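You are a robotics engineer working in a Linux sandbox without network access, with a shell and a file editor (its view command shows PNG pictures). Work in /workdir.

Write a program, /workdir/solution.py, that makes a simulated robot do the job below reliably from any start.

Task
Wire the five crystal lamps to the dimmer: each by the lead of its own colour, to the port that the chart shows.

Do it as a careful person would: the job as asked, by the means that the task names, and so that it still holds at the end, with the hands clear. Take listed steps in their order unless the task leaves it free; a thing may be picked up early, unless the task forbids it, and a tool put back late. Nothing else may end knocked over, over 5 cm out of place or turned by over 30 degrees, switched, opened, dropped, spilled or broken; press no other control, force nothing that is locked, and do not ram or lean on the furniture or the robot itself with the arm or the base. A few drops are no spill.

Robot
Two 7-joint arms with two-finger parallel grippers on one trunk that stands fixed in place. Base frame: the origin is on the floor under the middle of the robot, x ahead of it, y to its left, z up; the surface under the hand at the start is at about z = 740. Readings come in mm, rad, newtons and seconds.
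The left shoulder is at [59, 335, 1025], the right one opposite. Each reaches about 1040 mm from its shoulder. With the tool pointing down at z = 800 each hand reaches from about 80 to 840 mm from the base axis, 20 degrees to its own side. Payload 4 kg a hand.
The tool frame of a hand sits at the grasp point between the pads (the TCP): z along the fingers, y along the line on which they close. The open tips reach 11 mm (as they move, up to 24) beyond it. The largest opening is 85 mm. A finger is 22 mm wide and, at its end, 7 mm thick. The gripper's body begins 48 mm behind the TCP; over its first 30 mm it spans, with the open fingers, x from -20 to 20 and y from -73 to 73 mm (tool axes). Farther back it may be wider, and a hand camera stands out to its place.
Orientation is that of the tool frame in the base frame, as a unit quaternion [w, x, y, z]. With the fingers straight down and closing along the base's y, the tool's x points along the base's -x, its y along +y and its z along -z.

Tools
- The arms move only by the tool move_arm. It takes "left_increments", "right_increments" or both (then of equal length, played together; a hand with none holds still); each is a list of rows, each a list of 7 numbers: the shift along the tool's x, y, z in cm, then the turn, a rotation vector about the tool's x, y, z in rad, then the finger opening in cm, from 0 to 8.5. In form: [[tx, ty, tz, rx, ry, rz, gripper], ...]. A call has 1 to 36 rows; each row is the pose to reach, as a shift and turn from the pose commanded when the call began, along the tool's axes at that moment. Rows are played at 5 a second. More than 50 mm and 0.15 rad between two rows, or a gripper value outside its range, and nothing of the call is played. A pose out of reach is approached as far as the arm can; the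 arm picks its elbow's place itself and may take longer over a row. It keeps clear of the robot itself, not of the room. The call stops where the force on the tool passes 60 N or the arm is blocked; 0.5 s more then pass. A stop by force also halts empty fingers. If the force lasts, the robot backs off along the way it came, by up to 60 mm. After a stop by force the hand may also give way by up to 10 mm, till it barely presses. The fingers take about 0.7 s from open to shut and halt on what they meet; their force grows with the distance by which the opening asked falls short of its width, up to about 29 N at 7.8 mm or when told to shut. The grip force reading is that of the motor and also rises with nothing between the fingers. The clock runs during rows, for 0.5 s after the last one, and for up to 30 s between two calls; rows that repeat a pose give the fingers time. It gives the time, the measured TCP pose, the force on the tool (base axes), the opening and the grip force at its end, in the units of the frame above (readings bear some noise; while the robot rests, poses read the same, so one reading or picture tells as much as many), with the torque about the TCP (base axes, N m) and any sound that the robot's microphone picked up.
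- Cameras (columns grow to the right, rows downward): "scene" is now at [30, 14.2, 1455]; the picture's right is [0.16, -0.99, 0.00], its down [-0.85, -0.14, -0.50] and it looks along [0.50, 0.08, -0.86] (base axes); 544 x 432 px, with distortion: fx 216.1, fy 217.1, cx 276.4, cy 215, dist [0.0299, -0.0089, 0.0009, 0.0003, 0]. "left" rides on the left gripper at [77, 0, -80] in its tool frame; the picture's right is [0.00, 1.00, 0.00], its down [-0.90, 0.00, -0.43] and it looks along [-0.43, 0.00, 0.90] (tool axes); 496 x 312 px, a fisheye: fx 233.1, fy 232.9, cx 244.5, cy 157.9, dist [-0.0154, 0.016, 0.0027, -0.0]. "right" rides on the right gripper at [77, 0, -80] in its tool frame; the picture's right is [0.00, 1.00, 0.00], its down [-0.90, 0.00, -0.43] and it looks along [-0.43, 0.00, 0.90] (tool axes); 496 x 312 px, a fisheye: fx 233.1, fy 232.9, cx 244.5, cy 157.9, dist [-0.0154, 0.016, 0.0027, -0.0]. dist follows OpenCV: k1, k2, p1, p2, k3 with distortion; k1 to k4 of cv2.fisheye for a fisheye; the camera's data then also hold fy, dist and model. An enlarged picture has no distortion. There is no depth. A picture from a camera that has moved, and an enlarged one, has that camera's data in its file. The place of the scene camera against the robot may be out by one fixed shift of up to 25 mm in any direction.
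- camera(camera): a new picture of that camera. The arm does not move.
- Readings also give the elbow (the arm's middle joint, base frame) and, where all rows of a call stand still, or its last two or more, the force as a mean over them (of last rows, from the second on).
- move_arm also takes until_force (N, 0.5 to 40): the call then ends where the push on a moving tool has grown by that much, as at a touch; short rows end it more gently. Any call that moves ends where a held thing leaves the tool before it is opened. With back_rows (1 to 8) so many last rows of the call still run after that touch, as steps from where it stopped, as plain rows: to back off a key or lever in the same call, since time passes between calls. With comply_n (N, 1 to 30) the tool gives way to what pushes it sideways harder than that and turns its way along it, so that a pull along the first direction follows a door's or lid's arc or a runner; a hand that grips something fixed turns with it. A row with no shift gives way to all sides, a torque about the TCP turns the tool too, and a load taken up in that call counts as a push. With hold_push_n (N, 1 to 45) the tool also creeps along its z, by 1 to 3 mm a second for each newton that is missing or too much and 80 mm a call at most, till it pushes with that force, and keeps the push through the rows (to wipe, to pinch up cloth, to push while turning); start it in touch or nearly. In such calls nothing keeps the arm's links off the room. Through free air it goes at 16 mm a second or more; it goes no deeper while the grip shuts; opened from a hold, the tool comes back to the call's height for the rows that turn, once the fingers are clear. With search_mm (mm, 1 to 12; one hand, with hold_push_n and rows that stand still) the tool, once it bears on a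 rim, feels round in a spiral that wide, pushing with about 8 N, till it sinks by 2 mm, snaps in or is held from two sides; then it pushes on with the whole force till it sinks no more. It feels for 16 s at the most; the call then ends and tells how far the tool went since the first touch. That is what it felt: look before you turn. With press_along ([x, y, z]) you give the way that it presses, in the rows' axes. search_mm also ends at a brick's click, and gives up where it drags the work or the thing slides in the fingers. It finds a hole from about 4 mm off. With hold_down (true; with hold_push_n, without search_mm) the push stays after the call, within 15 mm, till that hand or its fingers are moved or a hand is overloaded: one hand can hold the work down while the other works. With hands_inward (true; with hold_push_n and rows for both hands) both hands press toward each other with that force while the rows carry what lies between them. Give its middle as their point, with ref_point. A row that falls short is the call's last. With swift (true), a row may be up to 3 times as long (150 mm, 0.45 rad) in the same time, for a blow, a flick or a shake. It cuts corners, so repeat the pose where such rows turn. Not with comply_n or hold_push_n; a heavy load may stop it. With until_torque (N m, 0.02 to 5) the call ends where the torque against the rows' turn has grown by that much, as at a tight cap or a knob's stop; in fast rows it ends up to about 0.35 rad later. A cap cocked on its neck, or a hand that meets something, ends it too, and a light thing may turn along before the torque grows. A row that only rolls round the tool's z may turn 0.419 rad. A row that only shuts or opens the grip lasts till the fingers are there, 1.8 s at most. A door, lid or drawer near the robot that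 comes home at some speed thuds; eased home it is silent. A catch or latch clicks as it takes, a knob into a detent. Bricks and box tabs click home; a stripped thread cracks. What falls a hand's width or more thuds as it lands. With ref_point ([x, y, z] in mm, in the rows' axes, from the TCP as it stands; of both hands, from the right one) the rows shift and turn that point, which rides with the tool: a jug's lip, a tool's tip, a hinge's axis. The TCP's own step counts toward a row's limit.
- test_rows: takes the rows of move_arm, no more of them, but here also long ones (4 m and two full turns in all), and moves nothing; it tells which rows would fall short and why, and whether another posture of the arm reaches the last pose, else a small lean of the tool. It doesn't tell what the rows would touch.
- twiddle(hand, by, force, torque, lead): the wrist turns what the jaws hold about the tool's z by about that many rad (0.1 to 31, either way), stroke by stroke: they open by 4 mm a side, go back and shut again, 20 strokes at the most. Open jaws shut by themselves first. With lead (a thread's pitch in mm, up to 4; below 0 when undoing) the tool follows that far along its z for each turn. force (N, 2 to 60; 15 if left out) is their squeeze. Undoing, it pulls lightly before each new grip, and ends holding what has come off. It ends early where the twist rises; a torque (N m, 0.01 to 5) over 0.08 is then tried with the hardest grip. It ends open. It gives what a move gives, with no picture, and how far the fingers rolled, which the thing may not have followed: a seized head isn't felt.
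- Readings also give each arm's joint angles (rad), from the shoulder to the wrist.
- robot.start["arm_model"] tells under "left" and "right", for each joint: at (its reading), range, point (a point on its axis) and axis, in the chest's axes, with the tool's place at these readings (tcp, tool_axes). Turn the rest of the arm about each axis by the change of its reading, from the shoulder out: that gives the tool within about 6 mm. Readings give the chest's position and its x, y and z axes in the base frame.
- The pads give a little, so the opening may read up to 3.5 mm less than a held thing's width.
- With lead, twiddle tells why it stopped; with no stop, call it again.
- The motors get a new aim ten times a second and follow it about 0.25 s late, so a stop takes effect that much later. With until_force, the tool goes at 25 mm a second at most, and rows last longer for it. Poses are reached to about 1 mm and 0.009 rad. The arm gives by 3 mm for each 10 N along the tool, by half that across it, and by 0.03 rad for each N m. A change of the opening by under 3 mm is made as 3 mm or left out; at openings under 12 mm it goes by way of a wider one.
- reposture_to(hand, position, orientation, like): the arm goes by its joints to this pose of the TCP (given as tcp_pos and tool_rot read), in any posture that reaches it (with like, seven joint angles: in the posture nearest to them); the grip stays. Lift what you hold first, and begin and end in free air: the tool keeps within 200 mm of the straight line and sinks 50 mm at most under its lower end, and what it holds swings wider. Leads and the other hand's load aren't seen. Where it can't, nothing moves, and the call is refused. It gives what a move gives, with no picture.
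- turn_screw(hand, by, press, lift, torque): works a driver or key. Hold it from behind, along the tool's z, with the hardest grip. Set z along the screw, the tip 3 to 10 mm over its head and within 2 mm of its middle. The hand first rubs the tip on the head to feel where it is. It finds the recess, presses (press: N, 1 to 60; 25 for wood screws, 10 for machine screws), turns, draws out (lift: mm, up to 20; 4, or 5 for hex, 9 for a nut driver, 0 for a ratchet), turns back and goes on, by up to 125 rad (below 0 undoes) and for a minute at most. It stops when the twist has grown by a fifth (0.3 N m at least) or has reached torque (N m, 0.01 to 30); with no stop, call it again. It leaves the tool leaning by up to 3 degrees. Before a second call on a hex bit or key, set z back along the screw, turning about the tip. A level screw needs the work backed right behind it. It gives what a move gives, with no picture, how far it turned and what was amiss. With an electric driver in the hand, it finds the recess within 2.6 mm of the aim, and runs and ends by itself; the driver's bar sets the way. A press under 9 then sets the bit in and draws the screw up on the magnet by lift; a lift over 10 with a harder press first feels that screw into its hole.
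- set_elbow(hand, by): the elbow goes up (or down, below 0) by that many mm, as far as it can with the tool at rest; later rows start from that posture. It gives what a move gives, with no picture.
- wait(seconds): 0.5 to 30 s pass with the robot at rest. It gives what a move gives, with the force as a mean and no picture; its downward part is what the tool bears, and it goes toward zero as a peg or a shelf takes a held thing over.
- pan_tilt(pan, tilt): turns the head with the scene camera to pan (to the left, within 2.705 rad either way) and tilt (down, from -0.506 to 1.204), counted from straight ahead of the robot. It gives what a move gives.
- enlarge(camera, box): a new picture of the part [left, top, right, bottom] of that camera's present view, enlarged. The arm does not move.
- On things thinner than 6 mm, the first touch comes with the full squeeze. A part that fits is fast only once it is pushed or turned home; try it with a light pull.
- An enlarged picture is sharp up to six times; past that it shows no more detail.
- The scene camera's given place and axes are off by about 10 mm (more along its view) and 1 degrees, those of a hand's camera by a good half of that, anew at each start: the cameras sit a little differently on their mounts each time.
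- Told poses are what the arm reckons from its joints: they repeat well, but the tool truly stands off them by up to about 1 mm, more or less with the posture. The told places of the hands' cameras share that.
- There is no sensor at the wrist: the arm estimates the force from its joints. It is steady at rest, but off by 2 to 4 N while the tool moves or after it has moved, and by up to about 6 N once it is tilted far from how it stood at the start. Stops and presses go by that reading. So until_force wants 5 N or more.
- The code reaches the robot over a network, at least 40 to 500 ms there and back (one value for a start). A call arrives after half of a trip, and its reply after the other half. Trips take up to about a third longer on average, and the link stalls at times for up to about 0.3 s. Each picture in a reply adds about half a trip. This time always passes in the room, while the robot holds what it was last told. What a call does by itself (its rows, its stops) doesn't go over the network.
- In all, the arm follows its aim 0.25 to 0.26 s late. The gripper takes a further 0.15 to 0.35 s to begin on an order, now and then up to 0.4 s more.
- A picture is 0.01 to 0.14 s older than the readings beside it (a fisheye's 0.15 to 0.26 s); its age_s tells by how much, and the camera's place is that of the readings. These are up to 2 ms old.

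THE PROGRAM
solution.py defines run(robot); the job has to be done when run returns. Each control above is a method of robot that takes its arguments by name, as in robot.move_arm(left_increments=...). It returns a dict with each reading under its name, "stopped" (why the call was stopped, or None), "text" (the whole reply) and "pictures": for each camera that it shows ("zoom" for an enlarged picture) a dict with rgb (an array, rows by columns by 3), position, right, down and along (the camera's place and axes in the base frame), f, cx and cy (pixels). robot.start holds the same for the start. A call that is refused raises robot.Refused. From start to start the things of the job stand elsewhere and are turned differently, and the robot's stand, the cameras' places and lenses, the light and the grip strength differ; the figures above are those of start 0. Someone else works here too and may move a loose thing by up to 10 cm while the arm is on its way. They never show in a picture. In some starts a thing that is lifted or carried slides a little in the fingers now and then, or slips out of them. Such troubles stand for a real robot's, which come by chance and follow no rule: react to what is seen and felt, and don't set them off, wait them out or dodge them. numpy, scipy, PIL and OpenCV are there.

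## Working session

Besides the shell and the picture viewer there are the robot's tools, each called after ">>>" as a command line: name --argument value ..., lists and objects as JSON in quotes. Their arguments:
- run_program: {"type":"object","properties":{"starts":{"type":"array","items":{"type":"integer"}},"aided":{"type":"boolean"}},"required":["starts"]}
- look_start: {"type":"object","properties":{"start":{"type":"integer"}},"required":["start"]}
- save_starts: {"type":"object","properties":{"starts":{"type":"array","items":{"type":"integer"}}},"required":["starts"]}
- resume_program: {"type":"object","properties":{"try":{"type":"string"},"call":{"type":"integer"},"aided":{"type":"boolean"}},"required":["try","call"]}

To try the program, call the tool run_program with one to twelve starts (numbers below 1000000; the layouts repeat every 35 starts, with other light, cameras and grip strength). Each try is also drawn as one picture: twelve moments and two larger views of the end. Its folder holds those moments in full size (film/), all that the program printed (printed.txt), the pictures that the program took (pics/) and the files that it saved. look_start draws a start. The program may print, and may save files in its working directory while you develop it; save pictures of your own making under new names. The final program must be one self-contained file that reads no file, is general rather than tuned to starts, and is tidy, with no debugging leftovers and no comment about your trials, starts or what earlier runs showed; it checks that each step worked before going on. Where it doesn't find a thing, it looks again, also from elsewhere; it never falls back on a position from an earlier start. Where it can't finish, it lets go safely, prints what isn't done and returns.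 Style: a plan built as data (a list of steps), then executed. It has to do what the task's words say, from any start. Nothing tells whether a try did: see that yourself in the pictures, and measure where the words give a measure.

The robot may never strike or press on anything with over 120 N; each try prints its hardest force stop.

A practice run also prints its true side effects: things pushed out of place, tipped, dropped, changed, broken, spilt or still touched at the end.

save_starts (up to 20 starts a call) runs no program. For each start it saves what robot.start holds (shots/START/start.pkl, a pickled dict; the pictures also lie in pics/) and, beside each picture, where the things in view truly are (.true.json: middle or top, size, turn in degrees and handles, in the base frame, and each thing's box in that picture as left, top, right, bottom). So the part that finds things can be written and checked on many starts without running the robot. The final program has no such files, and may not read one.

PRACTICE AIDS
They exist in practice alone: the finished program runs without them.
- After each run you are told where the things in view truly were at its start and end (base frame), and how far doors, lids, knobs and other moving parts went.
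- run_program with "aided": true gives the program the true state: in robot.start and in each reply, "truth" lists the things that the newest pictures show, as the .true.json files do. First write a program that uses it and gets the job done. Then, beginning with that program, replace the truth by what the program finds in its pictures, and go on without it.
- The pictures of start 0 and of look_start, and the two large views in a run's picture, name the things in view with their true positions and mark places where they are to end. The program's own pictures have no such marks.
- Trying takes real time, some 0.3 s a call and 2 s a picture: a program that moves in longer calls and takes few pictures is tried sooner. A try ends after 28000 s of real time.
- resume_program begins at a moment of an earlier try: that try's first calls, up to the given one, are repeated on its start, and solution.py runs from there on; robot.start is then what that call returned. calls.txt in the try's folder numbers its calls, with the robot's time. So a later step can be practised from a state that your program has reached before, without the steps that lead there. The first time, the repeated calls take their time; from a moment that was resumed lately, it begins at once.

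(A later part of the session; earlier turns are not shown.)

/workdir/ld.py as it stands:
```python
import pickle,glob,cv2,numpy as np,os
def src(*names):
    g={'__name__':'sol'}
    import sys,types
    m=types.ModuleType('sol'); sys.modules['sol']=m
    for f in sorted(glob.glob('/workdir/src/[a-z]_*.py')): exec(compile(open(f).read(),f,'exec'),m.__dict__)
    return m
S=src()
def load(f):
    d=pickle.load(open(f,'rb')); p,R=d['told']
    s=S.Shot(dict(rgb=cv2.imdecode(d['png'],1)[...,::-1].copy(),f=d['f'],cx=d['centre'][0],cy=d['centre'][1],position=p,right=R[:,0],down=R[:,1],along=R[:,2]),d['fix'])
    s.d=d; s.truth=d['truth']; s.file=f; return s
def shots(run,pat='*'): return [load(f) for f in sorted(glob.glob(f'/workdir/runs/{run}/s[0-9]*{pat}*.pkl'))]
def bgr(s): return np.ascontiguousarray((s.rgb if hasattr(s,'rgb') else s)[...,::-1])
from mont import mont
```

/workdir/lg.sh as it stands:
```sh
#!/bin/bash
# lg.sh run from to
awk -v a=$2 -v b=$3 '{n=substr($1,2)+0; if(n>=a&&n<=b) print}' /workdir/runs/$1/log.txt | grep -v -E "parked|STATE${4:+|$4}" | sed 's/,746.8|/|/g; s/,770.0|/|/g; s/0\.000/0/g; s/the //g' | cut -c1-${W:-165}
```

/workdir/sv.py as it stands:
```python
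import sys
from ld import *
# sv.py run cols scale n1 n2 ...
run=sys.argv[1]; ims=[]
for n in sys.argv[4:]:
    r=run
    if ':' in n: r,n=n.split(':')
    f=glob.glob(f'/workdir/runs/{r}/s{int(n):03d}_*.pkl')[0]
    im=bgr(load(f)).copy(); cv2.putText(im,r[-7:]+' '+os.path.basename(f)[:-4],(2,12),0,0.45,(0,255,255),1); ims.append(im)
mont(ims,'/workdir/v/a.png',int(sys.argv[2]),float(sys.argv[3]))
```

View /workdir/runs/036_start11/film.png

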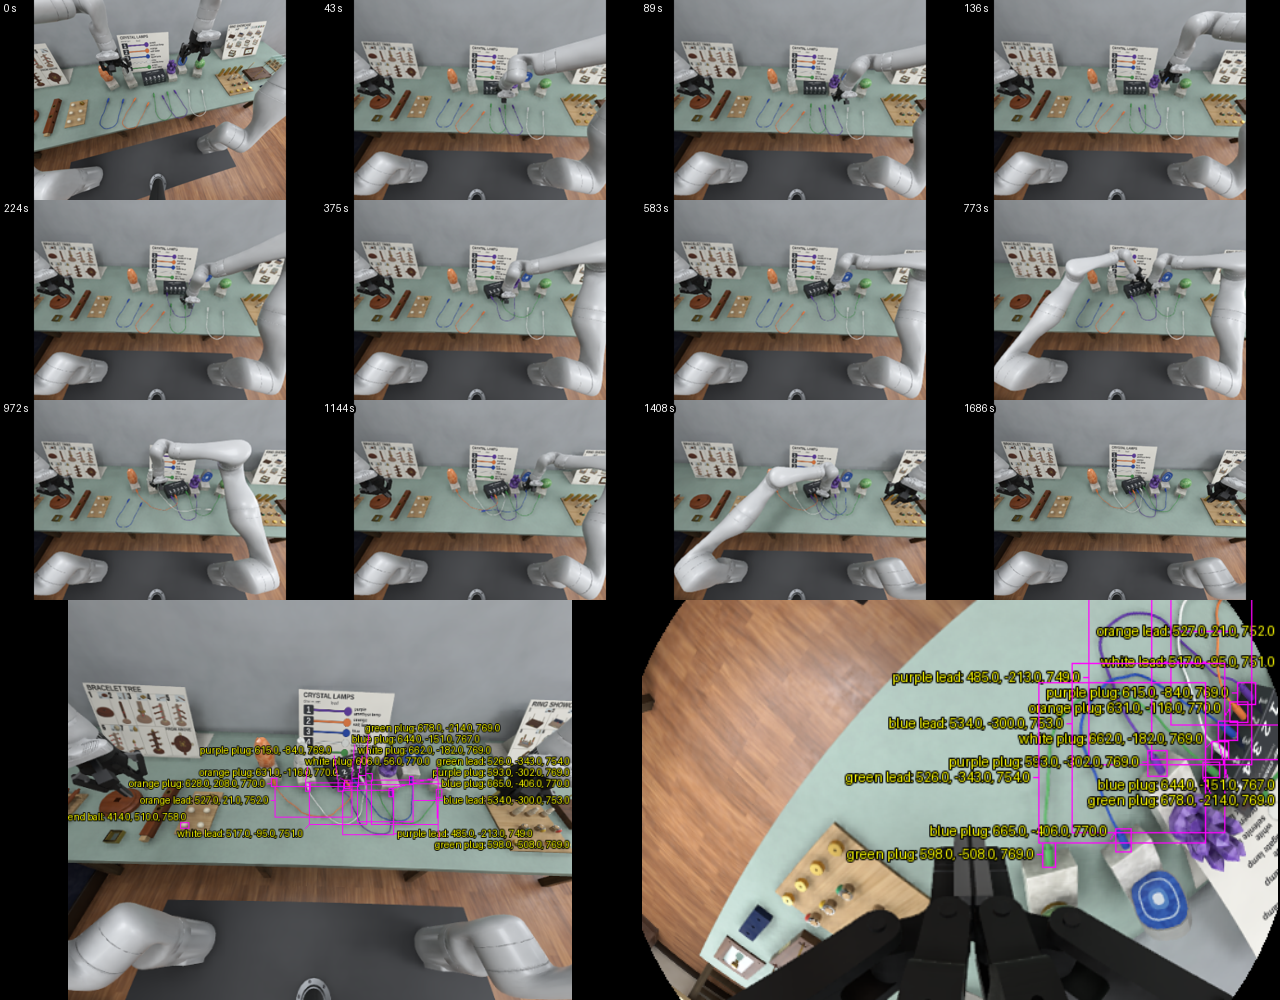

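```bash
cd /workdir; python3 sv.py 036_start11 3 0.85 51 54 55 56 58 59; sed -n '150,166p' runs/036_start11/calls.txt | cut -c1-330
```

```text
150 282.1 s enlarge
151 285.0 s move_arm
152 287.6 s move_arm
153 289.4 s move_arm
154 289.7 s enlarge
155 292.4 s move_arm
156 295.8 s move_arm
157 297.0 s move_arm
158 298.9 s move_arm
159 301.4 s move_arm
160 311.7 s move_arm
161 314.8 s move_arm
162 316.6 s move_arm
163 316.9 s enlarge
164 317.4 s enlarge
165 317.8 s enlarge
166 322.1 s move_arm
```

View /workdir/v/a.png

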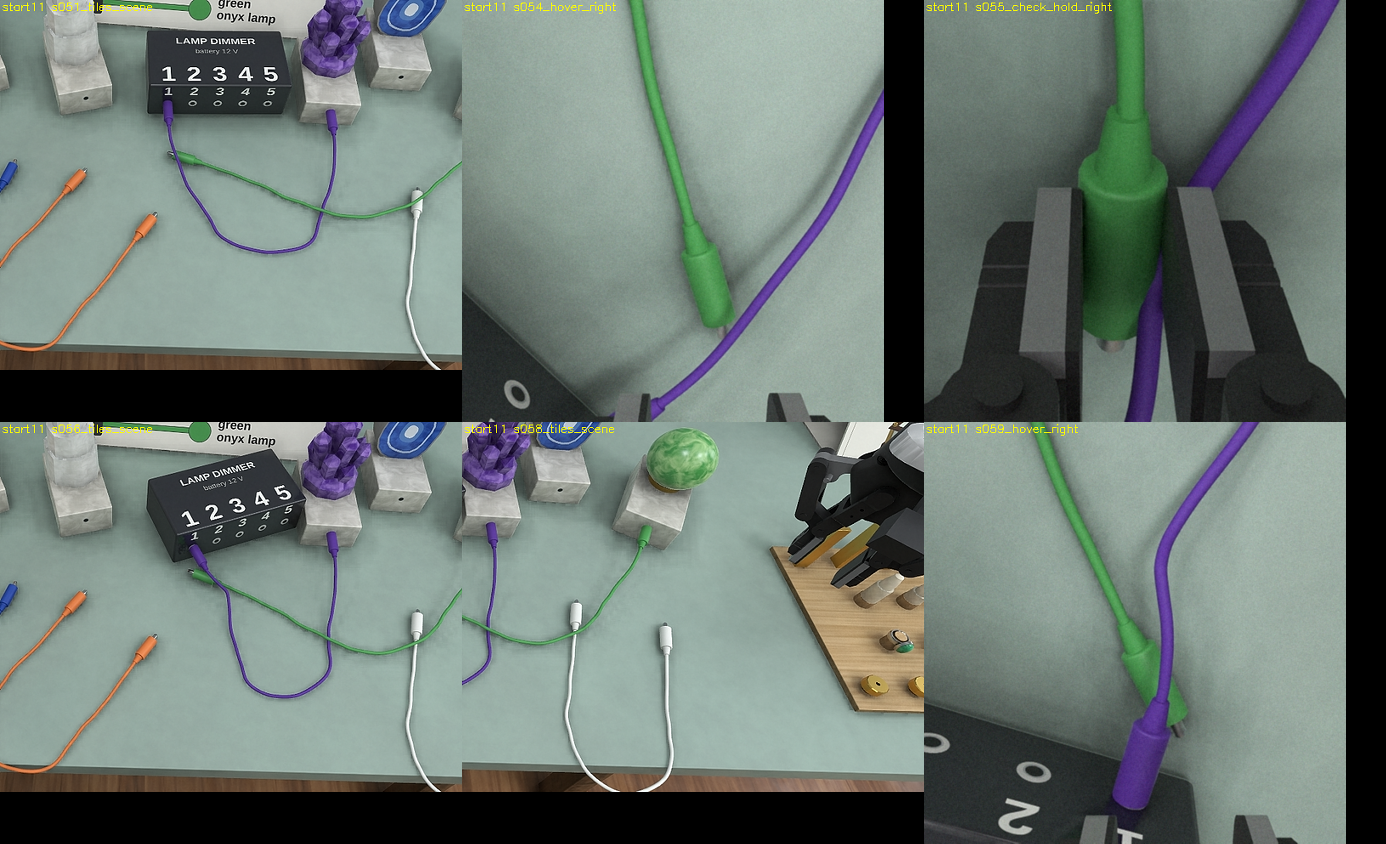

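```bash
cd /workdir; W=200 ./lg.sh 036_start11 207 252 | cut -c1-150; echo ......; W=200 ./lg.sh 036_start11 536 830 | cut -c1-170
```

```text
c207 s69 t410   hold 13.3 0.007 10.2 8.6 [T [12.7 -0.15 -2.7] 0.44 86]
c207 s69 t410   lined [] [0.70 -0.40 0.40]
c208 s69 t412    to [-13.0 0 0.30] [-21.9 -0.67 1.5] [-16.3 0.44 5.8] 
c209 s69 t413    to [-8.0 0 0.30] [-20.7 -0.39 0.66] [-8.2 0.55 0.40] 
c210 s69 t417    to [-14.2 0 0.60] [-20.0 1.3 1.7] [5.3 2.4 -1.2] 
c211 s69 t418    to [-13.0 0 3.0] [-19.9 1.2 1.8] [5.7 2.5 -6.0] 
c212 s69 t419    to [-8.0 0 3.0] [-19.8 1.2 1.9] [-8.9 -0.77 2.9] 
c213 s69 t424    to [-13.3 0 3.3] [-19.8 1.3 3.2] [0.09 -0.037 1.8] 
c214 s69 t425    to [-13.0 0 -2.4] [-19.7 1.4 2.4] [-4.3 0.53 10.4] 
c215 s69 t426    to [-8.0 0 -2.4] [-19.6 1.5 2.4] [-9.3 0.37 2.7] 
c216 s69 t430    to [-13.1 0 -2.1] [-19.7 1.3 -0.64] [1.8 -1.1 -4.7] 
c216 s69 t430   RESULT green lead in port 5 right False depth -19.7 stuck False roll 0
c217 s69 t431    to [-23.0 0 0] [-24.2 0.16 0.86] [16.9 -3.3 -10.2] 
c219 s69 t436   retake (554.1,-230.0|0.0)
c224 s69 t445   shut <r0.1,firm,y0.0> 13.5 [1.3 0 3.9] [-0.83 1.2 1.1]
c225 s70 t445   hold 13.5 0 12.0 -6.9 [T [14.0 -0.40 0.20] -0.99 90]
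c228 s70 t450   shut <r0.1,firm,y0.0> 13.5 [-0.60 -0.80 2.1] [-0.53 -0.20 1.1]
c229 s71 t450   hold 13.5 0 5.6 -0 [T [4.0 -0.20 0.20] 0.011 90]
c231 s71 t458   sight green lead in port 5 90 -28.0 18.2 46.5
c232 s72 t458   hole 5 [0.59 -0.15 0] [21.7 22.0] 
c234 s72 t464   holder left 5 [85.9 [18.6 75 -72.0 0 0.45 0.40]]
c236 s72 t472   touched [0.14 0.40 -0.89] [-1.7 -0.20 0.70]
c237 s72 t474   HELD False [-0.06 0.10 -0.89] [-5.4 2.8 11.4]
c238 s73 t474   hold 13.3 0 6.2 -0.57 [T [4.6 -0.027 -0.70] 0.30 90]
c238 s73 t474   lined [] [1.6 0.10 0.10]
c239 s73 t476    to [-13.0 0 0.30] [-20.4 0.014 1.1] [-15.5 -1.3 5.2] 
c240 s73 t476    to [-8.0 0 0.30] [-20.2 0.032 1.2] [-9.8 2.5 3.2] 
c241 s73 t481    to [-13.7 0 0.60] [-14.7 3.3 -0] [16.5 6.5 -6.3] 
c242 s73 t482    to [-12.4 3.2 -2.7] [-14.3 3.4 -0.90] [13.9 3.4 -2.1] 
c243 s73 t483    to [-11.1 4.9 -4.2] [-14.3 3.5 -2.5] [11.4 0.91 -2.1] 
c244 s73 t484    to [-9.8 5.4 -5.6] [-14.3 4.5 -5.2] [9.2 1.7 -1.7] 
c245 s73 t485    to [-8.5 6.2 -6.8] [-14.5 4.7 -6.5] [5.9 1.7 -1.1] 
c246 s73 t486    to [-7.2 7.1 -7.6] [-14.4 5.2 -7.6] [3.4 0.77 -0.80] 
c247 s73 t487    to [-5.9 7.5 -8.2] [-14.0 5.7 -8.7] [1.1 0.31 -0.40] 
c248 s73 t488    to [-4.6 7.6 -8.4] [-14.0 5.8 -8.7] [-0.96 0.28 0.20] 
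c249 s73 t489    to [5.4 7.6 -8.4] [-5.6 5.6 -11.8] [-2.9 0.40 -5.9] 
c251 s73 t491    to [-14.3 5.4 -11.0] [-15.5 5.4 -10.7] [15.3 2.1 -6.2] 
c252 s73 t492    to [-27.8 5.4 -11.0] [-29.1 5.5 -9.9] [15.7 0.67 -5.2] 
c252 s73 t492   RESULT green lead in port 5 right False depth -29.1 stuck False roll 0
......
c541 s142 t1168 loose blue [(447.0,-23.7|97.5)]
c543 s143 t1174 examine blue <r0.1,firm,y-0.4> head (447.0,-23.7|97.5) fine (447.5,-26.7|98.6) 0.89 [T [-0.24 0.59 1.2] 1.4 84]
c543 s143 t1174   options [254.2 14.0 70]
c546 s143 t1182   shut <r0.1,light,y-0.4> 13.5 [2.8 2.1 1.8] [0.76 -3.2 2.2]
c547 s144 t1182   hold 13.5 0.004 4.0 11.5 [T [1.5 -0.99 4.2] 1.3 80]
c548 s144 t1184   retake (535.0,-37.7|28.6)
c553 s144 t1196   shut <r0.1,firm,y0.0> 13.3 [0.30 0.40 0.40] [0.92 -1.0 1.1]
c554 s145 t1196   hold 13.3 0 3.6 6.3 [T [3.2 0.23 1.2] 4.8 84]
c557 s145 t1201   shut <r0.1,firm,y0.0> 13.5 [-0.20 0.20 -0.30] [1.3 -0.78 1.3]
c558 s146 t1201   hold 13.5 0.001 -4.0 6.3 [T [-4.5 -0.22 1.2] 1.8 85]
c560 s146 t1212   sight blue lead in port 3 90 28.0 -32.4 53.8
c561 s147 t1212   hole 3 [0.21 0.037 0] [23.0 23.4] [T [[lamp dimmer [659.0 -136.0 774.0] 23.0]]]
c563 s147 t1218   holder left 3 [33.0 [26.8 75 0 0.40 0.15 0.20]]
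c565 s147 t1225   touched [-0.57 0.60 -0.27] [-0.80 -0.60 0.30]
c566 s147 t1227   HELD False [-0.67 0.30 -0.27] [-4.7 2.2 11.8]
c567 s148 t1227   hold 13.3 0 -6.0 -0 [T [-5.8 -0.24 -1.5] -0.24 91]
c567 s148 t1227   lined [[0.41 0.07 0]] [1.6 0.90 -0.10]
c568 s148 t1229    to [-13.0 0 0.30] [-13.1 0.67 0.92] [-1.2 0.07 -1.6] 
c569 s148 t1230    to [-8.0 0 0.30] [-8.5 0.97 1.0] [-1.1 -0.19 0.70] 
c570 s148 t1231    to [-6.5 0 0.30] [-6.6 1.2 0.82] [-0.12 -0.28 1.3] 
c571 s148 t1232    to [-5.0 0 0.30] [-4.9 0.37 0.62] [-0.72 -0.67 1.3] 
c572 s148 t1233    to [-3.5 0 0.30] [-3.5 0.99 1.3] [-1.1 -0.96 1.0] 
c573 s148 t1234    to [-2.0 0 0.30] [-2.8 0.48 0.12] [-2.7 0.21 2.1] 
c574 s148 t1235    to [-0.50 0 0.30] [-2.0 0.44 0.62] [-5.0 -0.37 2.6] 
c575 s148 t1236    to [1.0 0 0.30] [-1.5 0.34 0.42] [-5.9 -0.51 2.7] 
c576 s148 t1240    to [5.0 0 0.60] [0.59 -0.13 0.72] [-7.9 -0.17 2.0] 
c577 s148 t1241    to [6.3 -0.09 -0.77] [0.82 -0.12 0.92] [-12.6 -1.3 6.7] 
c578 s148 t1242    to [7.6 -0.73 -0.63] [1.5 -0.08 0.72] [-15.6 -0.33 7.5] 
c579 s148 t1243    to [8.9 -0.90 0.07] [1.8 -0.11 0.72] [-17.2 0.12 6.9] 
c580 s148 t1244    to [10.2 -0.84 0.35] [2.0 -0.09 0.92] [-18.9 0.33 7.3] 
c581 s148 t1245    to [11.5 -0.67 0.91] [2.2 -0.042 0.92] [-19.2 -0.76 5.9] 
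c582 s148 t1246    to [21.5 -0.67 -0.06] [8.4 -0.46 1.3] [-24.0 -0.09 3.7] 
c584 s148 t1248    to [2.9 -0.44 1.4] [3.3 0.24 2.8] [0.43 -1.3 -0.80] 
c585 s148 t1249    to [-10.6 -0.44 1.4] [-11.0 -0.55 2.4] [1.3 -0.46 0.50] 
c585 s148 t1249   RESULT blue lead in port 3 right False depth -11.0 stuck False roll 0.20
c586 s148 t1250    to [-23.0 0 0] [-23.2 0.34 0.32] [1.9 -0.39 1.5] 
c588 s148 t1257   retake (535.1,-37.6|28.6)
c593 s148 t1276   shut <r0.1,firm,y0.0> 13.3 [0.60 1.0 2.5] [1.1 0.59 1.3]
c594 s149 t1276   hold 13.3 0 -10.0 6.3 [T [-11.4 0.26 1.2] 0.50 84]
c597 s149 t1281   shut <r0.1,firm,y0.0> 13.5 [2.0 1.9 2.0] [0.80 -0.10 1.3]
c598 s150 t1281   hold 13.5 0.31 12.0 4.6 [T [-18.0 -0.87 1.2] 4.5 85]
c599 s150 t1283 TROUBLE blue plug does not sit cleanly in fingers
c604 s153 t1296 loose blue [(517.1,-53.6|60.0)]
c606 s154 t1303 examine blue <l0.1,firm,y0.0> head (517.1,-53.6|60.0) fine (515.4,-54.2|58.0) 0.91 [T [-0.91 -0.05 2.2] 0.99 82]
c606 s154 t1303   options [0 14.0 70]
c609 s154 t1311   shut <l0.1,firm,y0.0> 13.3 [-1.1 0.10 4.8] [0.42 -0.27 1.4]
c610 s155 t1311   hold 13.3 0.002 -0.20 9.7 [T [-0.91 0.21 2.2] 0.99 82]
c612 s155 t1321   sight blue lead in port 3 90 28.0 -7.5 74.7
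c613 s156 t1321   hole 3 [6.5 -0.79 0] [23.4 23.0] [T [[lamp dimmer [665.0 -134.0 774.0] 23.0]]]
c615 s156 t1327   holder right 3 [0 None]
c616 s157 t1327   hold 13.3 0 -1.2 -1.7 [T [-1.0 -0.048 -1.1] 0.20 92]
c616 s157 t1327   lined [[0.31 0.07 0]] [-1.0 -0.60 0]
c617 s157 t1329    to [-13.0 0 0.30] [-13.2 -0.63 -0.07] [-0.84 -0.95 0.10] 
c618 s157 t1330    to [-8.0 0 0.30] [-7.8 -0.21 0.33] [0.34 0.29 0.70] 
c619 s157 t1331    to [-6.5 0 0.30] [-7.6 -0.19 0.33] [-0.92 -0.37 0.30] 
c620 s157 t1332    to [-5.0 0 0.30] [-7.1 -0.52 0.23] [-2.8 0.41 0.80] 
c621 s157 t1336    to [-0.59 0 0.60] [-5.5 -0.20 -0.07] [-7.5 2.6 0.80] 
c622 s157 t1338    to [0.71 1.3 -1.3] [-5.4 -0.24 0.13] [-9.3 3.2 3.0] 
c623 s157 t1338    to [2.0 2.9 -2.6] [-5.5 -0.016 0.032] [-9.7 1.3 3.2] 
c624 s157 t1340    to [3.3 3.6 -3.9] [-5.3 0.037 0.13] [-11.0 2.2 6.0] 
c625 s157 t1340    to [4.6 4.6 -4.1] [-5.2 0.18 0.23] [-12.1 0.24 5.1] 
c626 s157 t1342    to [14.6 4.6 -5.1] [-1.7 0.44 0.63] [-18.5 2.4 7.0] 
c628 s157 t1345    to [-8.2 0.35 0.63] [-10.0 0.06 0.23] [0.93 0.91 -0.10] 
c629 s157 t1346    to [-21.7 0.35 0.63] [-22.2 -0.51 1.1] [2.1 0.31 1.2] 
c629 s157 t1346   RESULT blue lead in port 3 left False depth -22.2 stuck False roll -0.20
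c630 s157 t1348    to [-23.0 0 0] [-22.8 -0.15 0.33] [1.8 0.65 0.60] 
c630 s157 t1348   retake (517.4,-227.6|-11.5)
c635 s157 t1363   shut <l0.1,firm,y0.0> 13.3 [-1.1 -0.50 3.7] [0.21 0.28 1.5]
c636 s158 t1363   hold 13.3 0 2.0 -0 [T [0.84 -0.14 0.20] -0.62 90]
c638 s158 t1371   sight blue lead in port 3 90 -28.0 29.6 41.7
c639 s159 t1371   hole 3 [0.84 -0.18 0] [23.0 23.0] [T [[lamp dimmer [666.0 -134.0 774.0] 23.0]]]
c641 s159 t1377   holder right 3 [0 None]
c642 s160 t1377   hold 13.3 0 2.6 -0 [T [1.0 -0.25 -0.07] -0.14 90]
c642 s160 t1377   lined [[0.23 -0.24 0]] [-1.4 -0.60 0.50]
c643 s160 t1379    to [-13.0 0 0.30] [-12.9 -0.63 0.97] [-0.16 -0.37 -0.50] 
c644 s160 t1380    to [-8.0 0 0.30] [-9.9 -0.17 0.57] [-2.4 0.26 0.20] 
c645 s160 t1381    to [-6.5 0 0.30] [-9.1 -0.71 0.37] [-2.8 0.99 0] 
c646 s160 t1386    to [-2.6 0 0.60] [-8.1 0.25 -0.43] [-6.3 0.19 -0.80] 
c647 s160 t1387    to [-1.3 0.10 -1.7] [-7.9 0.08 -0.23] [-8.9 4.6 4.2] 
c648 s160 t1388    to [-0.025 2.4 -1.9] [-7.8 0.45 -0.13] [-9.9 -0.030 2.5] 
c649 s160 t1389    to [1.3 2.4 -3.9] [-7.8 0.45 -0.13] [-11.4 2.5 5.3] 
c650 s160 t1390    to [11.3 2.4 -4.7] [-4.0 0.15 -0.23] [-17.8 5.9 7.9] 
c652 s160 t1394    to [-10.5 0.15 -0.23] [-10.5 -0.25 -0.83] [0.67 0.80 -1.8] 
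c653 s160 t1395    to [-24.0 0.15 -0.23] [-23.7 0.14 -0.53] [-0.041 0.67 -1.1] 
c653 s160 t1395   RESULT blue lead in port 3 left False depth -23.7 stuck False roll -0.20
c654 s160 t1396    to [-23.7 0 0] [-23.7 0.14 -0.83] [-0.041 0.67 -1.0] 
c654 s160 t1396   retake (566.3,-179.7|-22.9)
c659 s160 t1405   shut <l0.1,firm,y0.0> 13.3 [-1.0 -1.8 3.6] [0.42 -0.84 1.3]
c660 s161 t1405   hold 13.3 0 3.8 4.6 [T [2.6 0.13 1.2] 0.86 85]
c663 s161 t1410   shut <l0.1,firm,y0.0> 13.5 [-0.30 -1.5 3.5] [0.38 -0.69 1.4]
c664 s162 t1410   hold 13.5 0 8.4 4.6 [T [6.8 -0.15 1.2] 0.86 85]
c666 s162 t1417   sight blue lead in port 3 90 -28.0 31.5 50.7
c667 s163 t1417   hole 3 [0.15 -0.14 0] [23.0 23.0] [T [[lamp dimmer [667.0 -134.0 774.0] 23.0]]]
c669 s163 t1423   holder right 3 [0 None]
c670 s164 t1423   hold 13.3 0 8.4 -0 [T [6.4 1.0 1.1] 0.13 89]
c670 s164 t1423   lined [] [-0.30 -0.50 1.3]
c671 s164 t1425    to [-13.0 0 0.30] [-15.1 -0.75 0.48] [-3.9 0.70 0.20] 
c672 s164 t1426    to [-8.0 0 0.30] [-14.2 -1.0 0.08] [-4.7 0.79 -0.30] 
c673 s164 t1430    to [-7.7 0 0.60] [-13.7 -0.67 -0.92] [-2.9 0.27 -1.2] 
c674 s164 t1432    to [-13.0 0 3.0] [-15.4 -0.81 3.6] [0.43 0.25 -1.8] 
c675 s164 t1433    to [-8.0 0 3.0] [-15.4 -1.3 3.6] [-5.6 2.1 1.9] 
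c676 s164 t1437    to [-8.9 0 3.3] [-13.8 0.004 0.58] [-2.6 2.3 -2.3] 
c677 s164 t1438    to [-7.6 1.2 1.4] [-13.7 0.19 0.58] [-2.6 -0.07 -2.6] 
c678 s164 t1439    to [-6.3 1.1 -0.43] [-13.4 -0.06 0.18] [-5.2 3.1 0.30] 
c679 s164 t1440    to [-5.0 2.7 -0.98] [-13.0 0.10 0.08] [-4.9 0.46 0.10] 
c680 s164 t1441    to [-3.7 2.9 -1.5] [-12.0 0.43 -0.32] [-5.7 -0.08 0] 
c681 s164 t1442    to [-2.4 2.8 -2.5] [-11.8 0.26 -0.42] [-6.8 1.6 1.6] 
c682 s164 t1443    to [7.6 2.8 -2.8] [-6.4 -0.75 -0.12] [-13.4 3.2 7.0] 
c684 s164 t1445    to [-12.8 -0.79 -0.024] [-8.7 -0.98 -0.42] [7.6 -1.2 -3.7] 
c685 s164 t1446    to [-6.3 -0.79 -0.024] [-10.7 -1.9 0.98] [-0.76 -0.002 1.2] 
c685 s164 t1446   RESULT blue lead in port 3 left False depth -10.7 stuck True roll -0.20
c688 s164 t1451   shut <l0.1,firm,y0.0> 13.3 [-0.10 -1.0 1.1] [0.45 -1.4 0.88]
c689 s165 t1451   hold 13.3 0 7.4 -2.3 [T [8.0 0.16 -1.0] -1.0 95]
c692 s165 t1455   shut <l0.1,firm,y0.0> 13.5 [-0.50 -1.0 1.0] [-0.13 -0.83 0.78]
c693 s166 t1455   hold 13.5 0 -1.6 -3.4 [T [0.23 0.07 -2.0] -2.0 96]
c694 s166 t1457    to [1.3 0 0] [0.43 -0.46 0.78] [-1.2 0.64 -0.10] 
c695 s166 t1458    to [2.6 0.32 -0.07] [0.62 -0.54 0.78] [-3.2 0.83 0.40] 
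c696 s166 t1459    to [3.9 0.74 0.21] [0.79 -0.39 0.58] [-4.9 1.4 0.40] 
c697 s166 t1460    to [5.2 1.5 -0.09] [1.2 -0.14 0.38] [-4.8 -0.027 -0.40] 
c698 s166 t1461    to [6.5 1.4 -0.87] [1.3 -0.048 0.28] [-6.4 1.2 0.90] 
c699 s166 t1462    to [7.8 2.1 -1.8] [1.7 0.65 0.28] [-7.8 1.4 1.1] 
c700 s166 t1463    to [9.1 2.7 -3.4] [2.0 0.62 -0.42] [-9.1 3.4 3.5] 
c701 s166 t1464    to [10.4 4.4 -4.2] [2.1 0.77 -0.22] [-10.5 1.6 3.9] 
c702 s166 t1465    to [11.7 5.3 -5.5] [2.6 1.4 -0.12] [-10.7 -0.032 4.5] 
c703 s166 t1466    to [23.7 5.3 -6.4] [8.3 0.75 -1.0] [-17.2 2.1 5.8] 
c704 s166 t1467   AGAIN blue lead in port 3 False 8.3
c707 s166 t1472   shut <l0.1,firm,y0.0> 13.3 [-2.3 1.0 0.20] [-0.28 0.86 0.48]
c708 s167 t1472   hold 13.3 0 -4.4 -2.9 [T [-1.4 -0.38 -3.0] -1.0 98]
c711 s167 t1477   shut <l0.1,firm,y0.0> 13.5 [-2.0 -0.20 -0.10] [-0.024 -0.30 0.38]
c712 s168 t1477   hold 13.5 0 -0.20 -2.9 [T [3.0 -0.08 -3.0] -1.0 98]
c713 s168 t1478    to [1.3 0 0] [-0.024 -0 0.38] [-1.1 0.78 0] 
c714 s168 t1479    to [2.6 0.39 0] [-0.024 -0 0.48] [-3.4 1.4 0.40] 
c715 s168 t1480    to [3.9 1.1 0.28] [0.015 0.09 0.48] [-4.5 0.93 0.40] 
c716 s168 t1481    to [5.2 1.5 0.25] [0.15 0.14 0.58] [-5.6 0.42 0.40] 
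c717 s168 t1482    to [6.5 1.7 -0.47] [0.15 0.14 0.58] [-6.7 1.6 0.80] 
c718 s168 t1483    to [7.8 2.5 -1.6] [0.15 0.14 0.58] [-8.5 2.6 3.7] 
c719 s168 t1484    to [9.1 3.8 -1.8] [0.25 0.64 0.88] [-8.4 -0.025 3.1] 
c720 s168 t1485    to [10.4 3.8 -2.4] [0.25 0.64 0.98] [-9.5 0.76 3.0] 
c721 s168 t1486    to [24.4 3.8 -3.0] [13.8 -0.44 0.68] [-8.7 -0.63 2.6] 
c722 s168 t1487   AGAIN blue lead in port 3 False 13.8
c725 s168 t1491   shut <l0.1,firm,y0.0> 13.5 [-1.0 -1.0 0.50] [-0.17 -0.68 1.1]
c726 s169 t1491   hold 13.5 0 -0.20 -2.9 [T [2.8 -0.80 -3.0] -1.0 97]
c727 s169 t1493    to [1.3 0 0] [-0.17 0 1.1] [-1.8 1.5 0.40] 
c728 s169 t1494    to [2.6 0.77 0.28] [-0.17 0 1.2] [-3.1 1.1 0.40] 
c729 s169 t1495    to [3.9 1.3 0.56] [-0.13 0.09 1.2] [-4.3 0.76 0.50] 
c730 s169 t1496    to [5.2 1.7 0.69] [-0.09 0.18 1.2] [-5.4 0.25 0.50] 
c731 s169 t1497    to [6.5 1.8 0.14] [0.13 0.20 1.5] [-8.2 3.6 2.1] 
c732 s169 t1498    to [7.8 3.6 -1.0] [0.08 0.33 1.4] [-8.4 0.96 3.1] 
c733 s169 t1499    to [9.1 4.1 -1.6] [0.56 0.45 1.8] [-9.4 0.63 3.5] 
c734 s169 t1500    to [10.4 4.4 -2.6] [0.60 0.54 1.8] [-10.8 0.90 4.7] 
c735 s169 t1501    to [26.4 4.4 -3.3] [15.4 -0.96 1.1] [-12.7 0.20 5.7] 
c736 s169 t1502   AGAIN blue lead in port 3 False 15.4
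c742 s172 t1518 MOVED dimmer (640.3,-145.6|23.0) (649.3,-145.7|25.9)
c744 s172 t1527   holder right 3 [0 None]
c747 s172 t1532   shut <l0.1,firm,y0.0> 13.5 [-1.1 0.20 -0.30] [-0.55 -0.38 0.46]
c748 s173 t1532   hold 13.5 0 -2.8 -2.9 [T [-0.47 0.023 -2.0] -0.89 96]
c751 s173 t1538   shut <l0.1,firm,y0.0> 13.5 [-1.3 1.4 -0.50] [-0.29 0.015 -0.14]
c752 s174 t1538   hold 13.5 0 -0.40 -2.9 [T [2.3 0.009 -3.0] -0.89 96]
c753 s174 t1539    to [1.3 0 0] [-0.16 0.046 -0.14] [-0.93 -0.55 0] 
c754 s174 t1540    to [2.6 -0.27 0] [-0.20 -0.044 -0.037] [-3.5 2.8 0.80] 
c755 s174 t1541    to [3.9 1.1 0.56] [-0.16 0.046 -0.037] [-3.1 -1.1 0] 
c756 s174 t1542    to [5.2 0.60 0.56] [-0.16 0.046 0.06] [-5.4 1.5 0] 
c757 s174 t1543    to [6.5 1.4 -0.31] [-0.12 0.14 0.06] [-6.8 0.41 0.50] 
c758 s174 t1544    to [7.8 1.6 -1.7] [0.15 0.23 0.26] [-8.4 2.0 2.6] 
c759 s174 t1545    to [9.1 2.5 -2.7] [0.15 0.23 0.26] [-8.7 0.88 2.7] 
c760 s174 t1546    to [10.4 3.0 -3.7] [0.15 0.23 0.26] [-10.3 1.5 4.1] 
c761 s174 t1547    to [24.4 3.0 -4.4] [12.4 -1.6 -0.84] [-14.7 -0.98 4.8] 
c762 s174 t1549   AGAIN blue lead in port 3 False 12.2
c764 s174 t1560 PRESSED blue lead in port 3 False
c768 s177 t1564 MOVED dimmer (652.4,-144.2|25.9) (660.4,-142.5|25.9)
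c770 s177 t1574   holder right 3 [140.9 [13.5 75 -80.0 0 0.15 0]]
c772 s177 t1581   touched [0.13 -0.19 0.22] [1.2 -0.30 0]
c773 s177 t1583   HELD True [0.13 0.008 0.22] [-3.5 -1.5 12.7]
c776 s177 t1587   shut <l0.1,firm,y0.0> 13.5 [-2.1 -0.60 -0.90] [0.15 -0.16 0.46]
c777 s178 t1587   hold 13.5 0 -3.6 -2.9 [T [-0.71 -0.30 -3.0] -0.89 97]
c780 s178 t1592   shut <l0.1,firm,y0.0> 13.5 [-1.6 -0.60 -0.90] [-0.24 0.27 0.96]
c781 s179 t1592   hold 13.5 0 -0 -2.3 [T [2.9 -0.57 -3.0] -0.89 97]
c782 s179 t1594    to [1.3 0 0] [-0.24 -0 0.96] [-1.9 2.2 1.1] 
c783 s179 t1594    to [2.6 1.1 0.77] [-0.19 0.09 1.1] [-1.8 0.11 0] 
c784 s179 t1596    to [3.9 1.1 0.77] [-0.15 0.18 1.1] [-3.0 -0.21 -0.10] 
c785 s179 t1596    to [5.2 1.0 0.70] [-0.15 0.18 1.2] [-5.2 0.52 0] 
c786 s179 t1598    to [6.5 1.3 -0.05] [-0.06 0.14 1.2] [-6.7 2.4 1.7] 
c787 s179 t1598    to [7.8 2.5 -0.26] [-0.06 -0.09 1.2] [-6.6 -0.48 1.1] 
c788 s179 t1600    to [9.1 2.2 -0.89] [0.035 -0.13 1.2] [-9.2 2.4 3.0] 
c789 s179 t1600    to [23.1 2.2 -1.2] [1.1 -0.30 0.96] [-22.5 8.6 6.2] 
c790 s179 t1602   AGAIN blue lead in port 3 False 1.1
c794 s179 t1618 PRESSED blue lead in port 3 False
c800 s182 t1634   holder right 3 [140.9 [13.5 75 -80.0 0 0.15 0]]
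c802 s182 t1641   touched [0.93 -0.19 0.22] [0.70 0.30 -0.30]
c803 s182 t1642   HELD True [0.63 0.008 0.22] [-3.8 -1.5 12.6]
c806 s182 t1647   shut <l0.1,firm,y0.0> 13.5 [-1.7 0.40 -0.20] [0.06 -0.34 -0.24]
c807 s183 t1647   hold 13.5 0 -2.8 -1.1 [T [-0.71 -0.12 -3.0] -1.9 97]
c810 s183 t1652   shut <l0.1,firm,y0.0> 13.5 [-0.70 -1.2 0.10] [-0.002 0.06 -0.14]
c811 s184 t1652   hold 13.5 0 -1.0 -2.9 [T [2.1 -0.18 -3.0] -1.9 97]
c812 s184 t1654    to [1.3 0 0] [-0.002 0 -0.14] [-2.2 2.6 0.30] 
c813 s184 t1655    to [2.6 1.3 0.21] [0.09 0.18 -0.14] [-2.5 -1.5 -0.10] 
c814 s184 t1656    to [3.9 0.58 0.14] [-0.004 0.22 0.06] [-5.0 1.6 0.30] 
c815 s184 t1657    to [5.2 1.4 -0.27] [0.039 0.31 0.06] [-6.5 2.0 1.5] 
c816 s184 t1658    to [6.5 2.4 -0.62] [0.22 0.45 0.26] [-6.7 0.59 1.5] 
c817 s184 t1659    to [7.8 2.7 -0.97] [0.22 0.45 0.26] [-7.8 -0.002 1.3] 
c818 s184 t1660    to [9.1 2.7 -1.5] [0.22 0.45 0.26] [-10.3 1.6 2.9] 
c819 s184 t1661    to [10.4 3.5 -0.83] [0.26 0.54 0.36] [-10.3 -0.12 2.5] 
c820 s184 t1662    to [24.4 3.5 -1.1] [4.0 -0.18 -0.64] [-21.7 3.5 4.4] 
c821 s184 t1663   AGAIN blue lead in port 3 False 4.0
c825 s184 t1679 PRESSED blue lead in port 3 False
c826 s184 t1684   short left [1.9 -1.9 2.5] [-0.80 -2.5 -0.70] 25.2] left joints allow a turn about tool's z of: [0.349, -5.934] chest position: [-0.1, 0.0, 1024.8] chest
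c827 s184 t1685 END [blue lead in port 3]
```

```bash
cd /workdir; W=210 ./lg.sh 036_start17 266 425 "   to " | grep -v "None$" | cut -c1-210; python3 sv.py 036_start17 4 0.65 76 79 80 81 82 83 85 90 93 94 112 117
```

```text
c271 s78 t473 loose white [(447.6,-166.4|7.5) (471.6,-264.4|7.5)]
c273 s79 t478 examine white <l0.1,firm,y0.0> head (447.6,-166.4|7.5) fine (446.4,-166.9|8.7) 0.94 [T [0.75 0.75 0.20] 0.28 90]
c273 s79 t478   options [100.0 23.0 70]
c276 s79 t484   shut <l0.1,light,y0.0> 13.3 [0.10 0 4.3] [-1.2 1.00 1.8]
c277 s80 t484   hold 13.3 0 0.80 0.57 [T [0.75 -0.25 0.20] -0.72 90]
c278 s80 t487   retake (559.6,-80.4|0.0)
c283 s80 t501   shut <l0.1,firm,y0.0> 13.3 [-0.30 1.0 2.3] [-1.2 0.30 1.5]
c284 s81 t501   hold 13.3 0 2.6 -0 [T [1.8 -0.11 0.20] -0.10 88]
c286 s81 t513   spot (487.6,27.6|0.0)
c289 s81 t522 TROUBLE left hand was stopped: stopped in row 5 (left hand): force on tool changed by as much as was asked; commanded pose now lies on row's line, as far along as tool got
c294 s84 t536 MOVED? blue (622.2,-257.0|0.3) (497.6,28.6|0.0)
c294 s84 t536 loose white [(449.6,-254.4|-75.0) (493.6,29.6|0.0)]
c296 s85 t540 examine white <r0.1,firm,y0.0> head (449.6,-254.4|-75.0) fine (450.5,-252.5|-71.4) 0.86 [T [-1.5 0.025 0.20] -0.63 90]
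c296 s85 t540   options [0 14.0 70]
c299 s85 t547   shut <r0.1,firm,y0.0> 13.7 [-3.2 -0.70 7.5] [-1.0 -0.95 1.3]
c300 s86 t547   hold 13.7 0 -0.60 -0.57 [T [-1.9 0.032 0.20] 0.37 90]
c302 s86 t561   sight white lead in port 4 90 -28.0 6.0 50.5
c303 s87 t561   NOHOLE (621.6,27.6|0.9) [[623.1 -43.9 770.0]]
c304 s87 t565   sight white lead in port 4 90 28.0 -30.1 42.0
c305 s88 t565   hole 4 [-0.06 0.65 0] [0.89 0.89] [T [[lamp dimmer [677.0 29.0 774.0] 1.0]]]
c307 s88 t570   holder left 4 [42.7 [26.5 75 -36.0 0 0.15 0.40]]
c309 s88 t577   touched [1.3 2.5 -0.22] [0.30 0.90 2.4]
c310 s88 t578   HELD True [1.5 2.3 -0.22] [-3.5 3.4 15.5]
c311 s89 t578   hold 13.3 0 -1.6 -1.1 [T [-1.5 -0.17 -0.37] 0.14 91]
c311 s89 t578   lined [[0.18 0.49 0]] [-1.6 0.70 -0.30]
c325 s89 t594   RESULT white lead in port 4 right True depth 2.9 stuck True roll 0.20
c330 s89 t614   short right [-4.2 0.60 -2.3] [-1.5 1.7 0.30] 9] right joints allow a turn about tool's z of: [5.934, -0.349] chest position: [-0.0, -0.1, 1024.9] chest axes: [[1.0, 0.0, 0.0], [0.0, 1.0, 0.0], [
c334 s92 t614 loose white [(493.5,30.8|0.0)]
c336 s93 t620 examine white <l0.1,firm,y0.0> head (493.5,30.8|0.0) fine (491.0,31.5|-0.7) 0.89 [T [-0.005 0.55 0.20] -0.33 89]
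c336 s93 t620   options [0 14.0 70]
c339 s93 t626   shut <l0.1,firm,y0.0> 13.3 [0.30 3.7 7.1] [0.43 -0.56 1.3]
c340 s94 t626   hold 13.3 0.049 0.40 1.1 [T [0.007 0.10 0.20] 0.67 89]
c342 s94 t634   spot (547.5,148.8|0.0)
c343 s94 t636   lay_down left hand was stopped: stopped in row 1 (left hand): force on tool changed by as much as was asked; commanded pose now lies on row's line, as far along as tool got [0.80 -1.7 -0.60]
c346 s94 t644 TROUBLE left hand was stopped: stopped in row 2 (left hand): force on tool changed by as much as was asked; commanded pose now lies on row's line, as far along as tool got
c351 s97 t658 loose white [(493.5,34.8|0.0)]
c353 s98 t664 examine white <l0.1,firm,y0.0> head (493.5,34.8|0.0) fine (490.6,34.5|-1.3) 0.89 [T [-0.57 0.53 0.20] 0.33 88]
c353 s98 t664   options [50.0 14.0 70]
c356 s98 t670   shut <l0.1,light,y0.0> 13.3 [0.20 1.7 3.0] [0.34 2.1 0.62]
c357 s99 t670   hold 13.3 0.05 0.40 -0.57 [T [0.38 0.50 0.20] 0.33 88]
c358 s99 t672   retake (547.5,148.8|0.0)
c359 s99 t677   lay_down left hand was stopped: stopped in row 3 (left hand): force on tool changed by as much as was asked; commanded pose now lies on row's line, as far along as tool got [2.9 -2.7 0.20]
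c364 s99 t687   shut <l0.1,firm,y0.0> 13.3 [-2.0 1.7 5.5] [-0.20 0.85 1.5]
c365 s100 t687   hold 13.3 0.048 0.40 -0.57 [T [-0.13 0.51 0.20] -0.10 88]
c367 s100 t694   spot (547.5,196.8|0.0)
c368 s100 t696   lay_down left hand was stopped: stopped in row 1 (left hand): force on tool changed by as much as was asked; commanded pose now lies on row's line, as far along as tool got [4.6 -0.40 -0.40]
c371 s100 t704 TROUBLE left hand was stopped: stopped in row 2 (left hand): force on tool changed by as much as was asked; commanded pose now lies on row's line, as far along as tool got
c376 s103 t718 loose white [(493.5,36.8|0.0)]
c378 s104 t723 examine white <l0.1,firm,y0.0> head (493.5,36.8|0.0) fine (490.6,37.7|-1.8) 0.90 [T [-0.65 0.29 0.20] -0.18 88]
c378 s104 t723   options [50.0 64.0 70]
c381 s104 t730   shut <l0.1,firm,y0.0> 13.3 [-1.2 1.2 4.6] [-1.0 -0.25 1.5]
c382 s105 t730   hold 13.3 0.05 -0.20 0.57 [T [-0.65 0.53 0.20] -0.18 88]
c384 s105 t737   spot (547.5,196.8|0.0)
c385 s105 t739   lay_down left hand was stopped: stopped in row 1 (left hand): force on tool changed by as much as was asked; commanded pose now lies on row's line, as far along as tool got [1.6 -1.5 -3.2]
c388 s105 t746 TROUBLE left hand was stopped: stopped in row 2 (left hand): force on tool changed by as much as was asked; commanded pose now lies on row's line, as far along as tool got
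c393 s108 t760 loose white [(491.5,40.8|0.0)]
c395 s109 t766 examine white <l0.1,firm,y0.0> head (491.5,40.8|0.0) fine (489.5,41.4|-2.1) 0.88 [T [0.43 0.66 0.20] 0.09 88]
c395 s109 t766   options [150.0 64.0 70]
c398 s109 t773   shut <l0.1,light,y0.0> 13.7 [-1.3 0.30 2.1] [-1.5 3.1 0.020]
c399 s110 t773   hold 13.7 0.07 0.20 4.6 [T [0.32 0.52 0.20] 0.09 89]
c400 s110 t775   retake (535.5,196.8|0.0)
c401 s110 t779   lay_down left hand was stopped: stopped in row 2 (left hand): force on tool changed by as much as was asked; commanded pose now lies on row's line, as far along as tool got [2.8 -2.2 1.0]
c406 s110 t788   shut <l0.1,firm,y0.0> 13.3 [0.50 -0.80 8.0] [-0.35 0.71 1.4]
c407 s111 t788   hold 13.3 0.16 2.4 -1.7 [T [3.1 0.35 0.20] 1.0 88]
c408 s111 t790 TROUBLE white plug does not sit cleanly in fingers
c413 s114 t804 loose white [(491.5,44.8|0.0)]
c415 s115 t810 examine white <l0.1,firm,y0.0> head (491.5,44.8|0.0) fine (491.1,44.8|-1.7) 0.87 [T [-0.18 1.2 0.20] -0.34 88]
c415 s115 t810   options [153.2 114.0 70]
c415 s115 t810 DRAW white (491.1,44.8|-1.7) 130.6 <l0.1,cord,y0.0> (375.0,32.6|23.0) (286.8,-88.7|54.0)
c417 s116 t812   cord (375.3,31.8|23.7) 0
c420 s116 t818   shut <l0.1,cord,y0.0> 3.2 [-0.50 -1.6 7.0] [0.39 -0.34 1.3]
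```

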